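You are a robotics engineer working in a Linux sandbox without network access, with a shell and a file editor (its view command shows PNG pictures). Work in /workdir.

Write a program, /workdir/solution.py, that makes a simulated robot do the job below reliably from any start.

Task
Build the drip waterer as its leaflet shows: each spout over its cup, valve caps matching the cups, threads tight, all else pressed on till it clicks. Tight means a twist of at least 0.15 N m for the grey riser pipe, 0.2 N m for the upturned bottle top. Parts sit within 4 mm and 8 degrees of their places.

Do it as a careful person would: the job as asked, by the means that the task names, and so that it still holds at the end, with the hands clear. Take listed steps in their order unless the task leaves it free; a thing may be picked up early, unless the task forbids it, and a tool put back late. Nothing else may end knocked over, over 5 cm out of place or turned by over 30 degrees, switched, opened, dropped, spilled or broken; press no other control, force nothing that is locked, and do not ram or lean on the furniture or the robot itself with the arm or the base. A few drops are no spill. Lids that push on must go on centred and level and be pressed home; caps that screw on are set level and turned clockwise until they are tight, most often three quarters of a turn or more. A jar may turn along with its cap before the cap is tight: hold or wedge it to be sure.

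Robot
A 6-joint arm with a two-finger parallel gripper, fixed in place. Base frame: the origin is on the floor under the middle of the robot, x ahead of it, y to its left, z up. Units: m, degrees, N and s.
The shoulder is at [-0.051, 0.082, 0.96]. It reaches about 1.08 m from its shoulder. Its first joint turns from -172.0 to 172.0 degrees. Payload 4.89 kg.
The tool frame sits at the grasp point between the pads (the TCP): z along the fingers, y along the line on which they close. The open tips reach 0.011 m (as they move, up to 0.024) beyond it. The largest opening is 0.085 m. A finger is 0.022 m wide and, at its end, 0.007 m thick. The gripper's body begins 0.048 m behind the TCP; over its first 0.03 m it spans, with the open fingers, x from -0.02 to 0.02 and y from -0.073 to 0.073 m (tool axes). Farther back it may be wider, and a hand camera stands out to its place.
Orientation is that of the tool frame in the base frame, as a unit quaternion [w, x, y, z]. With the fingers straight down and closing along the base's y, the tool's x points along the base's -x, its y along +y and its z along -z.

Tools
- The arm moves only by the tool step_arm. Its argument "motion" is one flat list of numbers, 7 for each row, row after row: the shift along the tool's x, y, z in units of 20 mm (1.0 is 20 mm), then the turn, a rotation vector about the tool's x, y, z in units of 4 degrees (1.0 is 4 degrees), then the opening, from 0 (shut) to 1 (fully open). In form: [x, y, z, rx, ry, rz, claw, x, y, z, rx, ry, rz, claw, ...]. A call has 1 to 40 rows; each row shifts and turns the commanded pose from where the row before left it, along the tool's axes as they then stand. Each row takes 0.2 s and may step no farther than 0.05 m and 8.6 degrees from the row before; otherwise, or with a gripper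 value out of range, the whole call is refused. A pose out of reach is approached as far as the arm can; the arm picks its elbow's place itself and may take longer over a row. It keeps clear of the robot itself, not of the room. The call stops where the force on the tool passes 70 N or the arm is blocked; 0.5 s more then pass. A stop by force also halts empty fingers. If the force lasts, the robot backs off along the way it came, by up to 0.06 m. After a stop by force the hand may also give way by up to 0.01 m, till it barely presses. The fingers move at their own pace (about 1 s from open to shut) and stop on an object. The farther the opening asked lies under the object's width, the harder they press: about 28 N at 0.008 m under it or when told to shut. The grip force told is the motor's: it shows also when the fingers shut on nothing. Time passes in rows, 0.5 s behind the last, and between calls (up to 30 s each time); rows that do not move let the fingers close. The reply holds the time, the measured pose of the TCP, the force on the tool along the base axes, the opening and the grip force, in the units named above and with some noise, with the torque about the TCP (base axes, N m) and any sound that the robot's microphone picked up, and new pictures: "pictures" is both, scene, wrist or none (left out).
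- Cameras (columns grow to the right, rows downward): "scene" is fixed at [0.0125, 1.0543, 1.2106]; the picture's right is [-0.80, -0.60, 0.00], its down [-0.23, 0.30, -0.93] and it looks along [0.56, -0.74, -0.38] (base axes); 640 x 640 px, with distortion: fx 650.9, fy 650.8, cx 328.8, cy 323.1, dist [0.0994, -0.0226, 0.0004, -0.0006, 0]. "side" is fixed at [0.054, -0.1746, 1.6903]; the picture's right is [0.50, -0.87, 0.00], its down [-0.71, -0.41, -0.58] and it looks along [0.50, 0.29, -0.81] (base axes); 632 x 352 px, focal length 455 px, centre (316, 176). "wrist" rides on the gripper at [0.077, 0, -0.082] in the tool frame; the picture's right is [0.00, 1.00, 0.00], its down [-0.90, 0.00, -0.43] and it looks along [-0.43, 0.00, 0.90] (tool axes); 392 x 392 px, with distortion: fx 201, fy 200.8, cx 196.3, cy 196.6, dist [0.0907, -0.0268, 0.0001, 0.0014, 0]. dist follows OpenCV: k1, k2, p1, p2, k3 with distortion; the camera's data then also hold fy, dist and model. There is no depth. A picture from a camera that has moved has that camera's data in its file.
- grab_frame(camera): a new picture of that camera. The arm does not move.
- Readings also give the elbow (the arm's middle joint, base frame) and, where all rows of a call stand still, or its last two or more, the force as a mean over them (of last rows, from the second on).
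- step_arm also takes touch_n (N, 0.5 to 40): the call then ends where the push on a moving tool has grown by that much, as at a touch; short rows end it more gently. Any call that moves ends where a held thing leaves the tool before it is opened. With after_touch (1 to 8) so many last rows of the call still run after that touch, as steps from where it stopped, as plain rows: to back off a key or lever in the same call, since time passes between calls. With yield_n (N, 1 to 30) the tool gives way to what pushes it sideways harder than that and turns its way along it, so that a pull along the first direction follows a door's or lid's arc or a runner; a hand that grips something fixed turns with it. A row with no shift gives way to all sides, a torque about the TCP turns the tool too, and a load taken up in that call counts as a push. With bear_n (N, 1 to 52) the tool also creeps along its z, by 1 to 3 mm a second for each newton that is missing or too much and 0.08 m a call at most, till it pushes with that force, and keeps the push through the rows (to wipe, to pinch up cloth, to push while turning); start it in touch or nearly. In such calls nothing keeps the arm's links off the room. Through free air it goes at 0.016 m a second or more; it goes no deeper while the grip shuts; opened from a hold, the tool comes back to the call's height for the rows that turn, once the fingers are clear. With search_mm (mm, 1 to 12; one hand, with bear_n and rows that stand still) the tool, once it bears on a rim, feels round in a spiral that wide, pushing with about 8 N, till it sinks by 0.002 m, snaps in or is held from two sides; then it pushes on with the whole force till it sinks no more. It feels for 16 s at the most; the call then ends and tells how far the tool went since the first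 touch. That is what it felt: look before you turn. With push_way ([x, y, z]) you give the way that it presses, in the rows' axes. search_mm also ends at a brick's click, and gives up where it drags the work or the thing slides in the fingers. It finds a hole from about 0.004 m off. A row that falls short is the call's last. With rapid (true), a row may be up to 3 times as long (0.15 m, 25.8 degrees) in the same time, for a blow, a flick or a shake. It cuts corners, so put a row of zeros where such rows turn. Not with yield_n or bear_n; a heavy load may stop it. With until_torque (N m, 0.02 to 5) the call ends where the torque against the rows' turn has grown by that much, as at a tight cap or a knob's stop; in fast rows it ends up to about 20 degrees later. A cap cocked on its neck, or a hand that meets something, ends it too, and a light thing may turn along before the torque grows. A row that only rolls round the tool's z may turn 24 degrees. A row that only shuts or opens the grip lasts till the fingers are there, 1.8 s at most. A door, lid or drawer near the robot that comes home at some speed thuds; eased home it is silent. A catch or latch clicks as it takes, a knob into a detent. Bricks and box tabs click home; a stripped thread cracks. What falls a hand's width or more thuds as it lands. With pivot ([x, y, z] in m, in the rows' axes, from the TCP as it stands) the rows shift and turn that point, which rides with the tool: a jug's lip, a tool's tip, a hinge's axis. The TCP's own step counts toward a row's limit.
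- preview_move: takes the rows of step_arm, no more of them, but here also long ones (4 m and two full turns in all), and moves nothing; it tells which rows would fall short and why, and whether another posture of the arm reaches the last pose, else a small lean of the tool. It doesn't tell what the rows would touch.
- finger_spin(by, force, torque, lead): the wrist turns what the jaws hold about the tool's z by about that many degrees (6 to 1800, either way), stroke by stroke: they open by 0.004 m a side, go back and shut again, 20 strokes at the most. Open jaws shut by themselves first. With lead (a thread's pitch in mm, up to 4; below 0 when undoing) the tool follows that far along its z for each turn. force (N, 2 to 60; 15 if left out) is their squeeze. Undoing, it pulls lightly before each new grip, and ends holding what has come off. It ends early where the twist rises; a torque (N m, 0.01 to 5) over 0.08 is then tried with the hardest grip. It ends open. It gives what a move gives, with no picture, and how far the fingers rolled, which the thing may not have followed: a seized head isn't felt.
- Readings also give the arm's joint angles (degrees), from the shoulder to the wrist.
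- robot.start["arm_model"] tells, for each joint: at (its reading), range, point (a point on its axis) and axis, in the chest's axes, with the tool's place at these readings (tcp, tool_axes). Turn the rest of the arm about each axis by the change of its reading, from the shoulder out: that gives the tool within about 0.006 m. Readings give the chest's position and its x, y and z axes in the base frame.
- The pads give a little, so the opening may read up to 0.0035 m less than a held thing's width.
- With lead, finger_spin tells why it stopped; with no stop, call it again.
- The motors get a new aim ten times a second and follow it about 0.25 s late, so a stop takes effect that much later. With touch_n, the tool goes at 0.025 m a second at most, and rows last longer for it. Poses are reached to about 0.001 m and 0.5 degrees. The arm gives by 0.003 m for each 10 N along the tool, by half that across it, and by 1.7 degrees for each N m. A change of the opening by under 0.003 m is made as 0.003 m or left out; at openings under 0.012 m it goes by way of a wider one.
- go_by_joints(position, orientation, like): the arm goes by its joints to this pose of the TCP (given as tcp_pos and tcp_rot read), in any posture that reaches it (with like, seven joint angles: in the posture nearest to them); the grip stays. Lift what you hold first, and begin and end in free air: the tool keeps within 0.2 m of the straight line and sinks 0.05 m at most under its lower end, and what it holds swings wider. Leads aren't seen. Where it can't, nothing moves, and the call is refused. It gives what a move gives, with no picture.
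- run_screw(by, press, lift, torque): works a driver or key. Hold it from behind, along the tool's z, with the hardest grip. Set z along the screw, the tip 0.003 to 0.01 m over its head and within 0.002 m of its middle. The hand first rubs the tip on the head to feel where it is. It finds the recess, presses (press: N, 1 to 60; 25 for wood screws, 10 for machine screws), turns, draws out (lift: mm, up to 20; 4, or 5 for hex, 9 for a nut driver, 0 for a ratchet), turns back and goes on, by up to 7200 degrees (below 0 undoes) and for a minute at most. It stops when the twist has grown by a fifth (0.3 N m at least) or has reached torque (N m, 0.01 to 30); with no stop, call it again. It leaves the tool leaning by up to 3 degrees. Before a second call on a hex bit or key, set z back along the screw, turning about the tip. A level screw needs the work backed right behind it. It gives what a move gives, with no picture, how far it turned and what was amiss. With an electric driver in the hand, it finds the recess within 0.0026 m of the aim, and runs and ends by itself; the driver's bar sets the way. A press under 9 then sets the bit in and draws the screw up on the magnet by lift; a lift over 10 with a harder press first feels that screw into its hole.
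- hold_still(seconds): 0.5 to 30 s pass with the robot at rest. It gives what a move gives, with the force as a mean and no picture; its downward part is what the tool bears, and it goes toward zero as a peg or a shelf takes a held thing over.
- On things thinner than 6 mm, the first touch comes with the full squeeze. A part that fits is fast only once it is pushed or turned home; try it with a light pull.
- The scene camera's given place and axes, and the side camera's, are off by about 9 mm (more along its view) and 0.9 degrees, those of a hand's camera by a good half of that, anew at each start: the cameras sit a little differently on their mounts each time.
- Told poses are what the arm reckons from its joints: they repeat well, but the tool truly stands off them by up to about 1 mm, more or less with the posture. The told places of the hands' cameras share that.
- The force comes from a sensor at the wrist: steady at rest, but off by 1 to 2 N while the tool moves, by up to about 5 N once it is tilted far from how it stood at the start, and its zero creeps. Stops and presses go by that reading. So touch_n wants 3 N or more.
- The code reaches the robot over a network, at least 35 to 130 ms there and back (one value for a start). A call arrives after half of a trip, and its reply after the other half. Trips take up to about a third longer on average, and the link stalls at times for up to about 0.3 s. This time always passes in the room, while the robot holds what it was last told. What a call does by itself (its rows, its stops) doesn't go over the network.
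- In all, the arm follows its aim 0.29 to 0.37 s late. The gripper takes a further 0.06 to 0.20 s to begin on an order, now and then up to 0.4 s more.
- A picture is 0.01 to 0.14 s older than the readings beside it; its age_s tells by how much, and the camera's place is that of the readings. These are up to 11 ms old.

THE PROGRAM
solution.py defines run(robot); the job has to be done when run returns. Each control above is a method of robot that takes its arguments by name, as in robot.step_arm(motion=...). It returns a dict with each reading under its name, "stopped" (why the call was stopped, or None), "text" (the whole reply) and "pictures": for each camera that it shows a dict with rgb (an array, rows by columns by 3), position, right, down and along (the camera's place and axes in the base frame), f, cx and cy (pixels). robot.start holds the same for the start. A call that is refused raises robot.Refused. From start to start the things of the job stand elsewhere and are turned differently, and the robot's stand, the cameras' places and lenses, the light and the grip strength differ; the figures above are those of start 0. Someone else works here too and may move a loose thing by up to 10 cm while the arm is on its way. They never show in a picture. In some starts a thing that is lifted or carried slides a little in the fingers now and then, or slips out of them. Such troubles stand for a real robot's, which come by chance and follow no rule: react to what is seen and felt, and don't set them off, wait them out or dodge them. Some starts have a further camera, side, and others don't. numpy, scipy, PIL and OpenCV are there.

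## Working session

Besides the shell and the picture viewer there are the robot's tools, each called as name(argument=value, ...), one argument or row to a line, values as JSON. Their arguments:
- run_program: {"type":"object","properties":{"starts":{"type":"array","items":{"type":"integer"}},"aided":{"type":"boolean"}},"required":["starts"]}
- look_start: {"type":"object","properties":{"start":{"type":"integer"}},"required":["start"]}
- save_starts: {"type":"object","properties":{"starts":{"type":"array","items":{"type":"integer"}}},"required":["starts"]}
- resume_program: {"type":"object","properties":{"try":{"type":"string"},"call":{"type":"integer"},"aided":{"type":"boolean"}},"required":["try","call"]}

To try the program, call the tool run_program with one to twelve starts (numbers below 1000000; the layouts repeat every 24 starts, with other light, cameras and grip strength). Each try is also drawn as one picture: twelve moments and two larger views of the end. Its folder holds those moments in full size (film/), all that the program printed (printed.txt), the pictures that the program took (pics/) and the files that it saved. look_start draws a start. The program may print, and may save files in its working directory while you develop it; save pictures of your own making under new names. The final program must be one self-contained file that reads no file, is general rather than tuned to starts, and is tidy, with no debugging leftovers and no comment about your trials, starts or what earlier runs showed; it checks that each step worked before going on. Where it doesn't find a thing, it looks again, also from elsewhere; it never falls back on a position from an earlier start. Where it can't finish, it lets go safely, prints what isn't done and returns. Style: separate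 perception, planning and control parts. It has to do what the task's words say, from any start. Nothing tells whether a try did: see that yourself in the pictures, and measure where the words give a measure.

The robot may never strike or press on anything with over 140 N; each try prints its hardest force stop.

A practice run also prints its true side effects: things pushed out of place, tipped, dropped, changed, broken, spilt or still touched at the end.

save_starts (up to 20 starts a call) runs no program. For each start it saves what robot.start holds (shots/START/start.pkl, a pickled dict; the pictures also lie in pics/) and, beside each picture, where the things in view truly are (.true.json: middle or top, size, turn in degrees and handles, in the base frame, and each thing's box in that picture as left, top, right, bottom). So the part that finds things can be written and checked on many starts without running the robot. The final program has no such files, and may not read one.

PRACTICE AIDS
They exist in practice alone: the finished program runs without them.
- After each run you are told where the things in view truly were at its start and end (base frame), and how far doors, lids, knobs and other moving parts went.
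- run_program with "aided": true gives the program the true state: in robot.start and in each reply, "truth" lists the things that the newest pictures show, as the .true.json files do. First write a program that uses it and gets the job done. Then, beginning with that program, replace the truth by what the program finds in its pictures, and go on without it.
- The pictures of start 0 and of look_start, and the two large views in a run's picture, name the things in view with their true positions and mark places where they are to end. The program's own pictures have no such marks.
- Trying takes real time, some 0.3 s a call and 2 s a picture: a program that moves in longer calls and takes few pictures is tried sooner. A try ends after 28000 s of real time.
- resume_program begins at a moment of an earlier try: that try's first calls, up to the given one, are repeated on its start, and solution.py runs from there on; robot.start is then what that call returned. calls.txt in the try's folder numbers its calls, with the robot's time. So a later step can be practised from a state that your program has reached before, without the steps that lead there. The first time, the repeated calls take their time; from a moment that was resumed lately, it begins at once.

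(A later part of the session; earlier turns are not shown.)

```bash
cd /workdir; cat src/h_skills.py
```

```text
def probes(capture, reach=(0.006, 0.003)):
    """Offsets across and along the fingers' line whose captures cover an ellipse, the likeliest first."""
    grid = np.array([(i + j % 2 / 2, 0.866 * j) for i in range(-4, 5) for j in range(-3, 4)]) * 1.7 * capture
    spread = np.linalg.norm(grid / reach, axis=1)
    return grid[np.argsort(spread, kind="stable")][:(spread < 1).sum()]


class Hand:
    """Moves through the known scene and handles the parts, with a check on each step."""

    def __init__(self, arm, planner):
        self.arm, self.planner, self.scene = arm, planner, planner.scene
        self.part, self.hold, self.origin = None, None, None
        self.width = self.tare = 0.0

    def move(self, poses, **options):
        """Follows the poses and tells whether it got to their end. A lost part is reckoned to be straight below."""
        finished = self.arm.follow(poses, **options)
        part = self.part
        if part is not None:
            part.pose = self.arm.pose @ self.hold
            if self.arm.opening < 0.5 * self.width or "left the tool" in str(self.arm.reading["stopped"]):
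                part.pose = shift(*(part.centre - apply(self.origin, part.kind.centre))[:2]) @ self.origin
                self.part = None
                raise Trouble("it slipped out of the fingers")
        return finished

    def go(self, end, step=0.02):
        """A short straight move through free air."""
        if not self.move(line(self.arm.aim, end, step) + [end]):
            raise Trouble("the arm was stopped")

    def feel(self, end, force, step=0.0015):
        """A slow straight move; tells whether it ended at a touch."""
        return not self.move(line(self.arm.aim, end, step), touch_n=force)

    def space(self, opening):
        return Space(self.planner.obstacles(self.part), opening, self.part, self.hold)

    def travel(self, end, opening=None):
        """Goes to the pose by a clear way, if there is one."""
        low = self.part is not None and all(thing.pose is not None for thing in self.scene.things)
        floor = self.scene.level + (CARRY_HEIGHT if low else TRAVEL_HEIGHT)
        for path in itertools.islice(self.space(opening or self.arm.opening).routes(self.arm.aim, end, floor), 5):
            if self.arm.reaches(path):
                self.arm.asked = opening or self.arm.asked
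                if not self.move(path + [end]):
                    raise Trouble("the arm was stopped on its way")
                return True
        return False

    def reach_one_of(self, options, pose_of, tries=8):
        """Travels to the first of the options that there is a way to, and gives that option."""
        for option in itertools.islice(options, tries):
            if self.travel(*pose_of(option)):
                return option
        raise Trouble("the arm finds no way there")

    def close_on(self, part, tool, width):
        """Goes in along the fingers and shuts them on the part."""
        self.go(tool @ shift(z=min((inverse(tool) @ self.arm.aim)[2, 3], 0)))
        self.tare = self.arm.reading["ft_force"][2]
        blocked = self.feel(tool, 8, step=0.005)
        self.width = 0.0 if blocked else self.arm.grip(0)
        DEBUG("gripped", round(self.width, 4), width)
        leeway = 0.002 + 0.04 * width
        if not -leeway - part.kind.taper < self.width - width < leeway:
            part.missed.append(tool)
            raise Trouble("the fingers met something" if blocked else "the fingers did not get hold of it")
        self.part, self.hold, self.origin, part.in_vain = part, inverse(tool) @ part.pose, part.pose, 0

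    def lift(self):
        """Raises the held part till it is well clear of what it stood on or in."""
        space, poses = self.space(self.width), [raised(self.arm.aim, share * LIFT) for share in (0.5, 0.67, 0.83, 1)]
        self.go(next((pose for pose in poses if space.hand_gaps(pose).min(initial=1) > 0.012), poses[-1]), step=0.01)

    def is_jammed(self):
        """Whether the weight shows that the held part has brought the rack or the base along."""
        DEBUG("weight", self.part.name, round(self.tare - self.arm.reading["ft_force"][2], 1))
        return self.tare - self.arm.reading["ft_force"][2] > (2.5 if self.part.kind is SPOUT else 6)

    def lift_off(self):
        """Lifts the part that was just taken. A spout that jams is rocked loose; what stays fast is set back."""
        part, start, foot = self.part, self.arm.aim, shift(*apply(self.part.pose, 0.008 * Z))
        self.lift()
        if part.kind is SPOUT and self.is_jammed():
            top = self.arm.aim
            self.go(start, step=0.003)
            tilts = [turn(apply(turn(Z, 45 * i), X), min(i, 4, 35 - i)) for i in range(36)]
            self.move([raised(foot, 0.0004 * i) @ tilt @ inverse(foot) @ start for i, tilt in enumerate(tilts)])
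            self.go(top, step=0.01)
        if self.is_jammed():
            self.go(start, step=0.003)
            self.release()
            part.missed.append(start)
            raise Trouble("it does not come loose")

    def release(self, opening=None):
        self.arm.grip(opening or self.width + RELEASE)
        self.part = None

    def back_off(self):
        self.go(self.arm.aim @ shift(z=-BACK_OFF), step=0.012)

    def let_go(self):
        self.release()
        self.back_off()

    def drag(self, thing, tool, width, way):
        """Takes hold of a large thing and slides it over the table."""
        self.close_on(thing, tool, width)
        self.part = None
        self.feel(shift(*way) @ tool, 35, step=0.003)
        thing.pose = shift(*(self.arm.pose - tool)[:2, 3]) @ thing.pose
        self.let_go()

    def down(self):
        """The way down in the tool's axes."""
        return [float(v) for v in -self.arm.aim[2, :3]]

    def touch_down(self, tool, joint):
        """Lowers the held part towards that pose till it touches, and gives the height at which it did."""
        self.go(raised(tool, self.arm.aim[2, 3] - tool[2, 3]), step=0.01)
        self.feel(raised(tool, -0.003), joint.force, step=0.001)
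        DEBUG("lowered", ((self.arm.pose - tool)[:3, 3] * 1000).round(1), self.arm.reading["ft_force"])
        return self.arm.pose[2, 3] - tool[2, 3]

    def rise(self, height):
        self.go(raised(self.arm.aim, height), step=0.01)

    def lower(self, tool, joint, tries):
        """Lowers the held part onto its seat, trying round about where it meets a rim; tells whether it slid on.

        A touch beside the seat tells how far the part has slid in the fingers. It comes first at a thread, which
        takes its part in by little, and else only after a miss.
        """
        if joint.fixing != "screw":
            if self.touch_down(tool, joint) < joint.play:
                return True
            self.rise(joint.entry + 0.002)
        sideways = unit(tool[:3, 1] * [1, 1, 0])
        slide = np.clip(self.touch_down(shift(*joint.rim * sideways) @ tool, joint) - joint.entry, -0.003, 0.02)
        if joint.fixing == "screw" or slide > 0.002:
            self.hold, tool = inverse(raised(tool, slide)) @ tool @ self.hold, raised(tool, slide)
        for across, aside in probes(joint.capture)[:tries]:
            self.rise(tool[2, 3] + joint.entry + 0.005 - self.arm.aim[2, 3])
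            if self.touch_down(shift(*across * np.cross(sideways, Z) + aside * sideways) @ tool, joint) < joint.play:
                return True
        return False

    def push_home(self):
        """Pushes down ever harder until there is a click."""
        for force in (22, 40):
            if not self.arm.clicked:
                self.feel(raised(self.arm.aim, -0.008 - 0.0003 * force), force)
                DEBUG("pushed", force, self.arm.pose[:3, 3].round(4), self.arm.sounds)
        if not self.arm.clicked:
            self.move([self.arm.aim] * 8, bear_n=52, push_way=self.down())
            DEBUG("borne", self.arm.pose[:3, 3].round(4), self.arm.sounds, self.arm.reading["ft_force"])
            self.move([self.arm.aim] * 5, bear_n=2, push_way=self.down())

    def press(self, part):
        """Presses the part home with the shut fingertips."""
        self.arm.grip(0)
        self.arm.sounds.clear()
        _, tool = self.reach_one_of(self.planner.pressings(part), lambda option: [raised(option[1], 0.012)])
        if not self.feel(raised(tool, -0.008), 5):
            raise Trouble("it is not there to be pressed")
        DEBUG("top", ((self.arm.pose - tool)[:3, 3] * 1000).round(1))
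        self.push_home()
        self.go(raised(tool, 0.03), step=0.01)

    def screw(self, part, seat):
        """Turns the part clockwise, stroke by stroke, until it is tight; a cocked thread is undone and begun anew."""
        strokes, opening = self.planner.strokes(part)
        if len(strokes) < 4:
            raise Trouble("there is no room to turn it")
        self.reach_one_of([strokes[0]], lambda tool: [tool @ shift(z=-BACK_OFF), opening])
        if self.feel(strokes[0], 5, step=0.005):
            raise Trouble("the fingers met something")
        count = int(np.ceil(MOST_TURNING / STROKE_STEP / (len(strokes) - 1)))
        tight = any(self.stroke(part, strokes, opening) for _ in range(count))
        home = part.pose[2, 3] - seat[2, 3] < 0.004
        if tight and not home:
            for _ in range(count // 3):
                self.stroke(part, strokes[::-1], opening, undoing=True)
        self.back_off()
        if not (tight and home):
            raise Trouble("its thread is cocked" if tight else "it does not get tight")

    def twist(self, part):
        """The reading of the torque about the part's axis."""
        lever = (self.arm.pose - part.pose)[:3, 3]
        return self.arm.reading["torque"][2] + np.cross(lever, self.arm.reading["ft_force"])[2]

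    def stroke(self, part, tools, opening, undoing=False):
        """Grips the part at the first of the poses and turns it through them; tells whether it got tight."""
        def nearest():
            return int(np.argmin([gap(tool, self.arm.aim)[1] for tool in tools]))

        if nearest():
            self.move([*tools[nearest()::-1], tools[0]])
        unloaded, enough = self.twist(part), part.joint.torque + 0.05
        if abs(self.arm.grip(0) - part.kind.grips[0][1]) > 0.006:
            raise Trouble("the fingers did not get hold of it")
        start, most = self.arm.pose[2, 3], -np.inf
        for limit in [0.6] if undoing else [0.08, 0.1, 0.12, 0.14]:
            if most > unloaded + enough or nearest() > len(tools) - 3:
                break
            ahead = [raised(tool, self.arm.aim[2, 3] - tool[2, 3]) for tool in tools[nearest() + 1:]]
            stopped = not self.move(ahead, bear_n=2 if undoing else 5, push_way=self.down(), until_torque=limit)
            if stopped and not undoing:
                most = self.tighten(part, unloaded, (len(tools) - 1 - nearest()) * STROKE_STEP)
        DEBUG("stroke", nearest(), "lean", round(angle_between(tools[0][:3, 2], -Z)), round((start - self.arm.pose[2, 3]) * 1000, 1), "over seat", round((part.pose - self.scene.goal(part))[2, 3] * 1000 - (start - self.arm.pose[2, 3]) * 1000, 1), round(unloaded, 2), self.arm.reading["torque"], self.arm.reading["ft_force"])
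        part.pose = raised(part.pose, self.arm.pose[2, 3] - start)
        self.arm.grip(opening)
        DEBUG("twist", round(most - unloaded, 2), round(most - self.twist(part), 2))
        return most > max(unloaded, self.twist(part)) + enough

    def tighten(self, part, unloaded, room):
        """Turns on in small steps till the twist is well over the thread's need, or stays low; gives its highest."""
        axis, aim, twists = shift(*part.pose[:3, 3]), self.arm.aim, [0.0]
        for angle in range(2, room + 1, 2):
            self.move([axis @ turn(Z, -angle) @ inverse(axis) @ aim] * 2)
            twists.append(self.twist(part) - unloaded)
            if twists[-1] > part.joint.torque + 0.09 or (len(twists) > 6 and max(twists[-4:]) < 0.085):
                break
        DEBUG("twists", np.round(twists, 2))
        return unloaded + max(twists)


class Scout:
    """Takes the camera to where it sees a thing, and keeps the scene up to date."""

    def __init__(self, hand):
        self.hand, self.arm, self.planner, self.scene = hand, hand.arm, hand.planner, hand.scene
        self.camera = Camera(self.arm.reading["pictures"]["wrist"])

    def look(self):
        return View(self.camera, self.arm.photograph(), self.arm.opening)

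    def look_at(self, thing, target, distance, wishes):
        """A view of the target for each wish of (yaw, pitch) that can be met more or less."""
        views = []
        for wish in wishes:
            fresh = (tool for tool in self.planner.viewpoints(thing, target, distance, *wish)
                     if all(gap(tool, view.tool)[1] > 25 for view in views))
            if any(self.hand.travel(tool) for tool in itertools.islice(fresh, 8)):
                views.append(self.look())
        return views

    def look_from(self, tools):
        """Views from poses high over everything."""
        views = []
        for tool in tools:
            path = swing(self.arm.aim, tool)
            if path is not None and self.arm.reaches(path):
                self.hand.move(path + [tool])
                views.append(self.look())
        return views

    def sweep(self, height, across=(0.3, 0.6)):
        """Views of the whole table, in rows along it."""
        (x0, y0), (x1, y1) = self.scene.low, self.scene.high
        views, space = [], self.hand.space(MAX_OPENING)
        for share in across:
            row = np.linspace(y0 + 0.12, y1 - 0.12, int((y1 - y0) / 0.7 / height))
            for y in row if self.arm.aim[1, 3] < row.mean() else row[::-1]:
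                tools = (flat(*(1 - pull) * np.array([x0 + share * (x1 - x0), y]), self.scene.level + height + rise)
                         @ FLIP @ turn(Y, -3) for rise in (0, 0.14) for pull in (0, 0.08, 0.16))
                if any(space.gaps(tool).min() > 0.02 and self.hand.travel(tool) for tool in tools):
                    views.append(self.look())
        return views

    def find_table(self):
        self.arm.grip(MAX_OPENING)
        height = max(self.arm.aim[2, 3], SHOULDER[2] + 0.12)
        self.hand.go(raised(self.arm.aim, height - self.arm.aim[2, 3]))
        for bearings in ((60, 30, 0, -30), (-60, -15, 15, 45, 90)):
            views = self.look_from(flat(*SHOULDER[:2], height, bearing) @ shift(0.46) @ FLIP @ turn(Y, 5)
                                   for bearing in bearings)
            if self.scene.find_table(views, np.arange(0.4, SHOULDER[2], 0.02)):
                return views
        raise Trouble("the table is not to be seen")

    def survey(self):
        """Finds the table and all things on it, and calibrates the camera's mount on the base."""
        scene, base = self.scene, self.scene.base
        views = self.find_table()
        for across in ((0.3, 0.6), (0.45, 0.8)):
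            views += self.sweep(0.34, across)
            if scene.find_base(views):
                break
        else:
            raise Trouble("the base is not to be seen")
        scene.settle(scene.leaflet, scene.search(scene.leaflet, scene.plan_view(views, 0.006)))
        views += self.look_at(base, base.centre, 0.31, ((-110, 0), (-55, -15), (0, -30), (0, 15), (55, -15), (110, 0)))
        if not scene.calibrate(views):
            raise Trouble("the pictures of the base do not agree")
        scene.find_things(views)
        for thing in scene.things:
            if thing.quality < thing.kind.sure and not scene.is_on_rack(thing):
                with contextlib.suppress(Trouble):
                    self.locate(thing)

    def inspect(self, thing, pose, upset=False):
        """Looks closely at where the thing is thought to be, and gives the best fit thereabouts with its views."""
        centre, distance = apply(pose, thing.kind.centre), max(0.22, 0.1 + thing.kind.radius)
        views = self.look_at(thing, centre, distance, ((-70, -15), (70, -15), (0, 0)))
        row = self.scene.refine(thing, pose, views, upset)
        DEBUG("confirm", thing.name, round(row[0], 2), "moved", (row[1][:3, 3] - pose[:3, 3]).round(4), ERR(thing, row[1]))
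        return row

    def search_plans(self, thing, views):
        """Maps to search in: round where the thing last was, then of the whole table, from new views as needed."""
        cell = 0.006 if thing.kind.radius > 0.1 else 0.003
        if thing.pose is not None:
            around = thing.centre
            yield self.scene.plan_view(views, cell, around, 0.15)
            wider = self.look_at(thing, around, 0.36, ((0, 0), (-100, 0), (100, 0)))
            yield self.scene.plan_view(wider, cell, around, 0.3)
        yield self.scene.plan_view(self.sweep(0.34), cell)
        yield self.scene.plan_view(self.sweep(0.2, (0.25, 0.55, 0.8)), cell)

    def sightings(self, thing):
        """Close looks at the places where the thing may be: first where it was, then wherever the pictures suggest."""
        scene, views, empty = self.scene, [], []
        if thing.pose is not None:
            row = self.inspect(thing, thing.pose, thing.upset)
            views = row[2]
            yield row
        if scene.is_on_rack(thing):
            before = thing.pose
            with contextlib.suppress(Trouble):
                self.locate(scene.rack)
            if apart(SPOUT, before, thing.pose) > 0.002:
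                yield self.inspect(thing, thing.pose, thing.upset)
        for plan in self.search_plans(thing, views):
            for _ in range(2):
                quality, pose, _ = scene.search(thing, plan, empty, upset=True)
                DEBUG("searched for", thing.name, round(quality, 2), None if pose is None else pose[:3, 2:].T.round(3).tolist())
                if quality < 0.2:
                    break
                row = self.inspect(thing, pose, upset=True)
                yield row
                nearby = scene.plan_view(row[2], plan.cell, apply(pose, thing.kind.centre), thing.kind.radius + 0.04)
                yield scene.search(thing, nearby, upset=True)
                empty.append(thing.kind.solids.moved(pose).grown(0.01))

    def locate(self, thing):
        """Finds the thing; where no sighting is sure, the best one has to do."""
        rows = []
        for row in self.sightings(thing):
            if self.scene.settle(thing, row, thing.kind.sure):
                return
            rows.append(row)
        if not rows or not self.scene.settle(thing, max(rows, key=first), 0.3):
            thing.pose = thing.pose if thing is self.scene.base else None
            raise Trouble("it is not to be found")

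    def finds_seated(self, part):
        """Locates the part and tells whether it is on its seat. If it is only near that, the base may have shifted."""
        scene = self.scene
        self.locate(part)
        if not scene.is_seated(part, part.pose) and (part.clicked or gap(part.pose, scene.goal(part))[0] < 0.04):
            self.locate(scene.base)
        return scene.is_seated(part, part.pose)

    def look_elsewhere(self, part):
        """Searches the rest of the table for a part that can't be got hold of, for it may have been mistaken."""
        plan = self.scene.plan_view(self.sweep(0.34), 0.003)
        quality, pose, _ = self.scene.search(part, plan, [part.solids.grown(0.03)], upset=True)
        DEBUG("elsewhere", part.name, round(quality, 2), ERR(part, pose))
        if quality > 0.3:
            self.scene.settle(part, self.inspect(part, pose, upset=True), part.kind.sure)

    def still_there(self, thing, view):
        """The thing's pose as this view has it, or None if it is no longer where it was."""
        pose = self.scene.checked(thing, view)
        DEBUG("check", thing.name, None if pose is None else ((pose - thing.pose)[:3, 3] * 1000).round(1), ERR(thing, pose))
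        return pose

    def notices_slide(self, view):
        """Whether the view shows that a held spout has moved in the fingers; the hold is then put right."""
        hand = self.hand
        watched = hand.part.kind is SPOUT and faces_camera(hand.hold)
        pose = slid_spout(view.tool @ hand.hold, view) if watched else None
        if pose is not None:
            hand.part.pose, hand.hold = pose, inverse(view.tool) @ pose
        return pose is not None

    def sees_in_place(self, part):
        """Whether the part shows at its place, from here or else from close by. A cup's handle needs the latter."""
        if not part.name.endswith("cup") and self.still_there(part, self.look()) is not None:
            return True
        return self.confirms(part, self.inspect(part, part.pose))

    def confirms(self, part, row):
        return row[0] > 0.25 and self.scene.is_seated(part, row[1])

    def review(self):
        """Looks the waterer over, and unmarks the parts that show to be out of their places."""
        scene, base = self.scene, self.scene.base
        views = self.look_at(base, base.centre + 0.05 * Z, 0.32, ((-90, -15), (0, -15), (90, -15)))
        if not scene.settle(base, scene.refine(base, base.pose, views), BASE.sure):
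            self.locate(base)
        covered = [part.beneath for part in scene.parts if part.fixed]
        for part in scene.parts:
            near = scene.views_of(part, part.pose, views) if part.fixed and part not in covered else []
            if near and not self.confirms(part, scene.try_pose(part, part.pose, near)):
                DEBUG("doubt", part.name, round(scene.try_pose(part, part.pose, near)[0], 2))
                part.fixed = self.confirms(part, self.inspect(part, part.pose))
```

```bash
cd /workdir; cat src/f_plan.py
```

```text
# ======================================================================================
# Planning
# ======================================================================================

HOVER, BACK_OFF, LIFT, RELEASE = 0.04, 0.06, 0.03, 0.010
CARRY_HEIGHT, TRAVEL_HEIGHT = 0.018, 0.13
STROKE_STEP, MOST_TURNING = 8, 2200
YAWS = (0, 180, 90, -90, 45, -45, 135, -135)


def cheapest(options, *stages):
    """Yields (cost, option) by rising cost. Each stage adds to the cost, and is reckoned only when needed."""
    heap = sorted((cost, index, 0, option) for index, (cost, option) in enumerate(options))
    while heap:
        cost, index, stage, option = heapq.heappop(heap)
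        if stage == len(stages):
            yield cost, option
        elif (cost := cost + stages[stage](option)) < np.inf:
            heapq.heappush(heap, (cost, index, stage + 1, option))


def line(a, b, step=0.025):
    distance, angle = gap(a, b)
    count = int(max(distance / step, angle / 7)) + 1
    return [blend(a, b, (i + 1) / count) for i in range(count)]


def swing(a, b, step=0.032):
    """A path round the robot's first joint that turns the tool as evenly moving joints would."""
    qa, qb = joints_for(a), joints_for(b)
    if qa is None or qb is None:
        return None
    start, end = (np.array([heading(p), np.hypot(*p[:2]), p[2]]) for p in (a[:3, 3] - SHOULDER, b[:3, 3] - SHOULDER))

    def poses(count):
        path = []
        for share in np.arange(1, count + 1) / count:
            bearing, radius, z = start + share * (end - start)
            pose = arm_frames(qa + share * (qb - qa))[-1]
            pose[:3, 3] = SHOULDER + apply(turn(Z, bearing), [radius, 0, z])
            path.append(pose)
        return path

    rough = [a, *poses(8)]
    largest = np.max([gap(p, q) for p, q in zip(rough, rough[1:])], axis=0)
    return poses(int(8 * max(largest / [step, 230 * step])) + 1)


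class Space:
    """Tells how far the robot, with what it carries, keeps from the obstacles."""

    def __init__(self, obstacles, opening, part=None, hold=None):
        self.obstacles, self.spheres, self.loaded = obstacles, hand_spheres(round(opening * 1000)), part is not None
        if self.loaded:
            self.spheres = np.r_[self.spheres, np.c_[apply(hold, part.kind.spheres[:, :3]), part.kind.spheres[:, 3]]]

    def hand_gaps(self, tool):
        near = self.obstacles.near(apply(tool, -0.05 * Z), 0.22)
        return (near.distances(apply(tool, self.spheres[:, :3])) - self.spheres[:, 3]).min(axis=1)

    def gaps(self, tool):
        """The gaps to the obstacles near the hand and the arm's least gap; negative if out of reach."""
        q = joints_for(tool)
        if q is None:
            return np.array([-1.0])
        arm = arm_spheres(q)
        return np.r_[self.hand_gaps(tool), (self.obstacles.distance(arm[:, :3]) - arm[:, 3]).min() - 0.005]

    def crowding(self, *tools):
        """A cost that grows as the gaps shrink, and is infinite where the robot does not fit."""
        cost = 0.0
        for tool in tools:
            gaps = self.gaps(tool)
            if gaps.min() < 0.0015:
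                return np.inf
            cost += (np.maximum(1 - gaps / 0.014, 0) ** 2).sum()
        return cost

    def is_clear(self, start, path, margin):
        """Whether the path keeps that gap. The less the gap, the closer it is tried, so as not to skip a thin thing."""
        steps = (line(a, b, 0.01 + 2 * max(margin, 0)) for a, b in zip([start, *path], path))
        return all(self.gaps(tool).min() > margin for tool in itertools.chain.from_iterable(steps))

    def margin(self, tool):
        """The gap that a way from or to that pose has to keep."""
        return min(0.012, self.gaps(tool).min() - 0.002)

    def bridge(self, start, across, end):
        """The path from start to end by way of the poses across, or None if it is not clear."""
        up, down, margins = line(start, across[0]), line(across[-1], end), (self.margin(start), self.margin(end))
        legs = (across[0], across, max(min(margins), 0.004)), (start, up, margins[0]), (across[-1], down, margins[1])
        return [*up, *across, across[-1], *down] if all(self.is_clear(*leg) for leg in legs) else None

    def sagged(self, start, across, end, floor):
        """The poses across, let down as near to the floor and the obstacles as a gentle slope allows."""
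        drops = []
        for tool in across:
            drop, most = 0.0, bottom(self.spheres, tool) - floor
            while drop < most and (room := self.hand_gaps(raised(tool, -drop)).min(initial=1) - CARRY_HEIGHT) > 0.002:
                drop += room
            drops.append(min(drop, most))
        for i, pose in ((0, start), (-1, end)):
            drops[i] = min(drops[i], across[i][2, 3] - pose[2, 3])
        index = np.arange(len(across))
        drops = (drops + 0.014 * np.maximum(np.abs(index - index[:, None]) - 1, 0)).min(axis=1)
        return [raised(tool, -drop) for tool, drop in zip(across, drops)]

    def routes(self, start, end, floor):
        """Clear paths that rise, swing above the floor and come down again, the lowest first. A load keeps low."""
        if self.gaps(end).min() < 0:
            return
        direct = swing(start, end) if gap(start, end)[0] < 0.05 else None
        if direct and self.is_clear(start, direct, min(self.margin(start), self.margin(end))):
            yield direct
        detours = itertools.product((0, 0.03, 0.06, 0.1, 0.15, 0.21, 0.27, 0.33), (0, 0.06, 0.14, 0.25))
        for rise, pull in sorted(detours, key=lambda detour: detour[0] + detour[1] * (1 + self.loaded)):
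            vias = []
            for pose in (start, end):
                out = (pose[:3, 3] - SHOULDER) * [1, 1, 0]
                inward = -unit(out) * np.clip(np.linalg.norm(out) - 0.5, -pull / 2, pull)
                vias.append(shift(*inward + max(floor + rise - bottom(self.spheres, pose), 0) * Z) @ pose)
            across = swing(*vias, 0.016 if self.loaded else 0.032)
            if across and (path := self.bridge(start, across := [vias[0], *across], end)):
                yield self.loaded and self.bridge(start, self.sagged(start, across, end, floor), end) or path


class Grasp:
    """A way to hold a part: the tool's pose in the part's frame, and the openings of the fingers.

    Either the fingertips go past that height on the part's axis by depth, or, to keep them off the table where the
    part lies, only the corners of the pads bite past its axis by that much, and cover it evenly about that height.
    """

    def __init__(self, height, width, depth, play, bearing, lean, bite=None):
        self.key, self.bearing, self.lean = (height, depth, play, lean, bite), bearing, lean
        self.width, self.opening = width, min(width + 2 * play, MAX_OPENING)
        aside = 0.0
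        if bite:
            sine, cosine = abs(np.sin(np.radians(lean))), np.cos(np.radians(lean))
            along_tip, along_side = min(bite * sine / abs(cosine), PAD_WIDTH * sine), bite * abs(cosine) / sine
            height += np.sign(cosine) * (along_tip - along_side - PAD_WIDTH * sine) / 2
            aside, depth = np.sign(lean) * (PAD_WIDTH / 2 * abs(cosine) - bite), 0.0
        pads = flat(0, 0, height, bearing) @ shift(aside) @ FLIP @ turn(Y, lean)
        self.tool = pads @ shift(z=depth - tip_reach(width))

    def fits(self, kind):
        """Whether nothing but the pads comes near the part itself."""
        return all(Space(kind.solids, opening).hand_gaps(self.tool).min() > 0.0014
                   for opening in (self.width + 0.008, self.opening))


def is_handy(part, pose):
    """Whether the part, taken at that pose, is held exactly enough to go straight to its place."""
    return pose[2, 2] > 0.98 or part.kind in (PIPE, BOTTLE, STRAINER)


def posture_cost(tool):
    """Upright hands with the wrist in mid range are the most exact."""
    q = joints_for(tool)
    return (angle_between(tool[:3, 2], -Z) / 45) ** 2 + 0.3 * (q[5] / 170) ** 2 + max(25 - q[2], 0) / 20


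def holding_cost(tool):
    """A part sits best between fingers that close along a level line."""
    return posture_cost(tool) + 3 * abs(tool[2, 1])


class Planner:
    """Chooses viewpoints, grasps and places in the scene as it is known."""

    def __init__(self, scene, ignored=None):
        self.scene, self.ignored = scene, ignored

    def obstacles(self, *without):
        return Solids.join([self.scene.room, self.scene.solids(self.ignored, *without)])

    def viewpoints(self, thing, target, distance, yaw, pitch):
        """Tool poses from which the camera sees the target, those nearest to the wish first."""
        space, screen = Space(self.obstacles(), MAX_OPENING), self.obstacles(thing)
        sight = apply(turn(Y, -12), Z)
        wishes = itertools.product(range(-180, 180, 20), range(-45, 31, 15), (0, 0.04, 0.1))
        for turned, pitched, farther in sorted(wishes, key=lambda w: abs(w[0]) + abs(w[1] - pitch) * 1.5 + 400 * w[2]):
            facing = turn(Z, heading(target - SHOULDER) + yaw + turned) @ FLIP @ turn(Y, pitched)
            tool = shift(*target - apply(facing, CAMERA_MOUNT[:3, 3] + (distance + farther) * sight)) @ facing
            eye = apply(tool, CAMERA_MOUNT[:3, 3])
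            if space.gaps(tool).min() > 0.02 and not screen.hide(target[None] + 0.03 * unit(eye - target), eye)[0]:
                yield tool

    def grasps(self, part, pose):
        """The grasps of the part at that pose that the arm can reach from above, with their costs."""
        sides, leans = range(0, 360, 15), (0, 12, 24, 36, 50) if pose[2, 2] > 0 else (180, 145, 130)
        holds = [(0.2 * rank, grip, None) for rank, grip in enumerate(part.kind.grips)]
        if abs(pose[2, 2]) < 0.9:
            sides = heading(pose[2, :3]) + np.array([0, -8, 8, -16, 16, -24, 24])
            leans = (20, 35, 45, 55, 70, 90, 110, 125, 145, 160)
            slim = dict.fromkeys(grip[:2] for grip in part.kind.grips if grip[1] < 0.023)
            holds += [(0.2 * rank + cost, (*grip, 0), bite)
                      for rank, grip in enumerate(slim) for cost, bite in ((0.4, 0.007), (0.8, 0.0045))]
        options = itertools.product(holds, sides, leans, (1, -1), (0.008, 0.004))
        for (cost, grip, bite), side, lean, sign, play in options:
            grasp = Grasp(*grip, play, side + 90 * (1 - sign), sign * lean, bite)
            tool = pose @ grasp.tool
            if tool[2, 2] < -0.5 and (lean or sign > 0) and joints_for(tool) is not None:
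                misses = sum(np.less(gap(tool, missed), (0.005, 10)).all() for missed in part.missed)
                yield cost + 0.8 * (play < 0.008) + 2 * misses + holding_cost(tool), grasp

    def settings(self, part, goal, hold, opening):
        """The tool poses that set the held part at its goal, with their costs, the best first."""
        obstacles = self.obstacles(part)
        hand, loaded = Space(obstacles, opening), Space(obstacles, opening, part, hold)
        tools = [goal @ turn(Z, spin) @ inverse(hold) for spin in (range(0, 360, 15) if part.kind.symmetric else [0])]
        options = [(holding_cost(tool), tool) for tool in tools if tool[2, 2] < -0.4 and joints_for(tool) is not None]
        return cheapest(options, lambda tool: hand.crowding(tool, tool @ shift(z=-BACK_OFF))
                        + loaded.crowding(raised(tool, HOVER)))

    def picks(self, part, pose, *stages):
        """The grasps that can take the part from that pose, the best first; the stages add further costs."""
        obstacles = self.obstacles(part)

        def approach(grasp):
            return Space(obstacles, grasp.opening).crowding(pose @ grasp.tool, pose @ grasp.tool @ shift(z=-BACK_OFF))

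        def lift(grasp):
            if not grasp.fits(part.kind):
                return np.inf
            return Space(obstacles, grasp.width).crowding(pose @ grasp.tool, raised(pose @ grasp.tool, LIFT))

        return cheapest(self.grasps(part, pose), *stages[:-1], approach, lift, *stages[-1:])

    def transfers(self, part, pose, goal):
        """The grasps that can take the part from the pose to the goal, the best first."""
        costs = {}

        def least(grasp):
            return (grasp.lean / 45) ** 2 if goal[2, 2] > 0.9 else 0.0

        def setting(grasp):
            key = grasp.key if part.kind.symmetric else (grasp.key, grasp.bearing)
            if key not in costs:
                costs[key] = next(self.settings(part, goal, inverse(grasp.tool), grasp.width + RELEASE), [np.inf])[0]
            return costs[key] - least(grasp)

        return self.picks(part, pose, lambda grasp: least(grasp) if least(grasp) < 2.2 else np.inf, setting)

    def transfer_cost(self, part, pose, goal):
        return next(self.transfers(part, pose, goal), [np.inf])[0]

    def effort(self, part, without=None):
        """The cost of moving the part to its goal or else to a stopover, if need be without some other part."""
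        planner, goal = Planner(self.scene, without), self.scene.goal(part)
        straight = planner.transfer_cost(part, part.pose, goal) if is_handy(part, part.pose) else np.inf
        return straight if straight < 5 else min(5 + next(planner.picks(part, part.pose), [10])[0], straight)

    def in_the_way(self, part):
        """The loose parts that should be moved first: those that could roll away, then one that crowds the hand."""
        places = [part.centre, self.scene.goal(part)[:3, 3]]
        near = [other for other in self.scene.parts if other.pose is not None and other is not part
                and not other.fixed and other.kind is not SPOUT and other.solids.distance(places).min() < 0.12]
        yield from [other for other in near
                    if self.scene.is_perched(other) and other.solids.distance([part.centre])[0] < 0.06]
        if near and (effort := self.effort(part)) > 4:
            eased, other = min(((self.effort(part, other), other) for other in near), key=first)
            if eased < effort - 2:
                yield other

    def free_spots(self, part):
        """Points of the table that are far from other things and easy to reach, the best first."""
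        scene = self.scene
        points = PlanView([], scene.low + 0.07, scene.high - 0.07, 0.02).grid.reshape(-1, 3) + scene.level * Z
        room = np.minimum(scene.solids(part).distance(points + 0.01 * Z), 0.13)
        costs = -room + 0.25 * np.abs(np.linalg.norm((points - SHOULDER)[:, :2], axis=1) - 0.6)
        costs += 0.03 * np.linalg.norm(points - scene.base.centre, axis=1)
        spots = []
        for i in np.argsort(costs):
            if room[i] > part.kind.radius + 0.012 and all(np.linalg.norm(points[i] - spot) > 0.08 for spot in spots):
                spots.append(points[i])
        return spots[:4]

    def resting_places(self, part):
        """Poses in which the part can be left on free spots of the table, last of them tilted as it now is."""
        kind = part.kind
        rests = [rest for rest, _, _ in kind.rests if rest[2, 3] < 0.005 or rest[2, 2] < 0.9]
        if abs(part.pose[2, 2]) < 0.9 or kind is SPOUT:
            centred = shift(*-part.centre[:2], -bottom(kind.spheres, part.pose)) @ part.pose
            rests.append(turn(Z, -heading(centred[:3, 2])) @ centred)
        for spot, rest in itertools.product(self.free_spots(part), rests):
            for yaw in [0] if kind.symmetric and rest[2, 2] > 0.9 else YAWS:
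                yield flat(*spot, heading(spot - SHOULDER) + yaw) @ rest

    def stopovers(self, part):
        """Poses, with their joints, at which a part that can't go straight to its goal can be taken anew.

        A spout can only stand on its stem, though turned any way. Failing all else, the part is laid down elsewhere.
        """
        goal = self.scene.goal(part)
        places = [(goal @ turn(Z, yaw), part.joint._replace(force=4)) for yaw in YAWS if part.kind is SPOUT]
        places += [(pose, ON_TABLE) for pose in self.resting_places(part) if part.kind is not SPOUT or pose[2, 2] < 0.9]
        handy = [place for place in places if is_handy(part, place[0])][:16]
        others = [place for place in places if not is_handy(part, place[0])][:32]
        for index, (pose, joint) in enumerate(handy + others) if next(self.picks(part, part.pose), None) else ():
            if self.transfer_cost(part, part.pose, pose) < np.inf:
                if index >= len(handy) or self.transfer_cost(part, pose, goal) < np.inf:
                    yield pose, joint

    def spout_rank(self, spout, goal):
        """How early a loose spout should go: first one on the base, then the easy ones, last those fallen or lost."""
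        if spout.pose is None or spout.failures > 2 and gap(spout.pose, goal)[0] > 0.01:
            return 40 + spout.failures
        if self.scene.base.solids.distance([spout.centre * [1, 1, 0] + self.scene.level * Z])[0] < 0.01:
            return np.linalg.norm(spout.pose[:3, 3] - goal[:3, 3]) - 1
        return min(self.transfer_cost(spout, spout.pose, goal), 20) if is_handy(spout, spout.pose) else 30

    def pressings(self, part):
        """Tool poses with the shut fingertips on the top of the part, the best first."""
        space = Space(self.obstacles(part), 0)
        tools = [part.pose @ Grasp(part.kind.top, 0, 0, 0, bearing, lean).tool
                 for bearing in range(0, 360, 15) for lean in (0, -10, 10)]
        options = [(posture_cost(tool) + 20 * (1 + tool[2, 2]), tool) for tool in tools if joints_for(tool) is not None]
        return cheapest(options, lambda tool: space.crowding(tool, raised(tool, 0.02)))

    def base_grips(self):
        """Grasps of the base by its last spout fitting, with the fingers closing along its length, the best first."""
        base = self.scene.base
        grasps = [Grasp(0.036, 0.017, 0.008, 0.008, bearing, lean) for bearing in (90, -90) for lean in (0, -15, 15)]
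        tools = [(base.pose @ shift(STATIONS[-1], SPOUT_ROW) @ grasp.tool, grasp) for grasp in grasps]
        return cheapest(((posture_cost(tool), (tool, grasp)) for tool, grasp in tools if joints_for(tool) is not None),
                        lambda option: Space(self.obstacles(base), option[1].opening).crowding(option[0]))

    def strokes(self, part):
        """The longest run of tool poses that turns the part clockwise about its own axis, and their opening."""
        width = part.kind.grips[0][1]
        best, opening = [], width + 0.018
        space = Space(self.obstacles(part), opening)
        upright = shift(*part.pose[:3, 3])
        for lean in (0, 15, -15, 30, -30, 45, -45):
            tools = [upright @ Grasp(part.kind.top - 0.025, width, 0.012, 0, -bearing, lean).tool
                     for bearing in range(0, 360, STROKE_STEP)]
            rolls = [joints_for(tool)[5] if space.gaps(tool).min() > 0.006 else None for tool in tools]
            run = []
            for i in list(range(len(tools))) * 2:
                joined = rolls[i] is not None and rolls[i - 1] is not None and abs(rolls[i] - rolls[i - 1]) < 90
                run = run + [tools[i]] if joined else []
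                best = max(best, run[:38], key=len)
            if len(best) * STROKE_STEP >= 100 - abs(lean):
                break
        return best, opening
```

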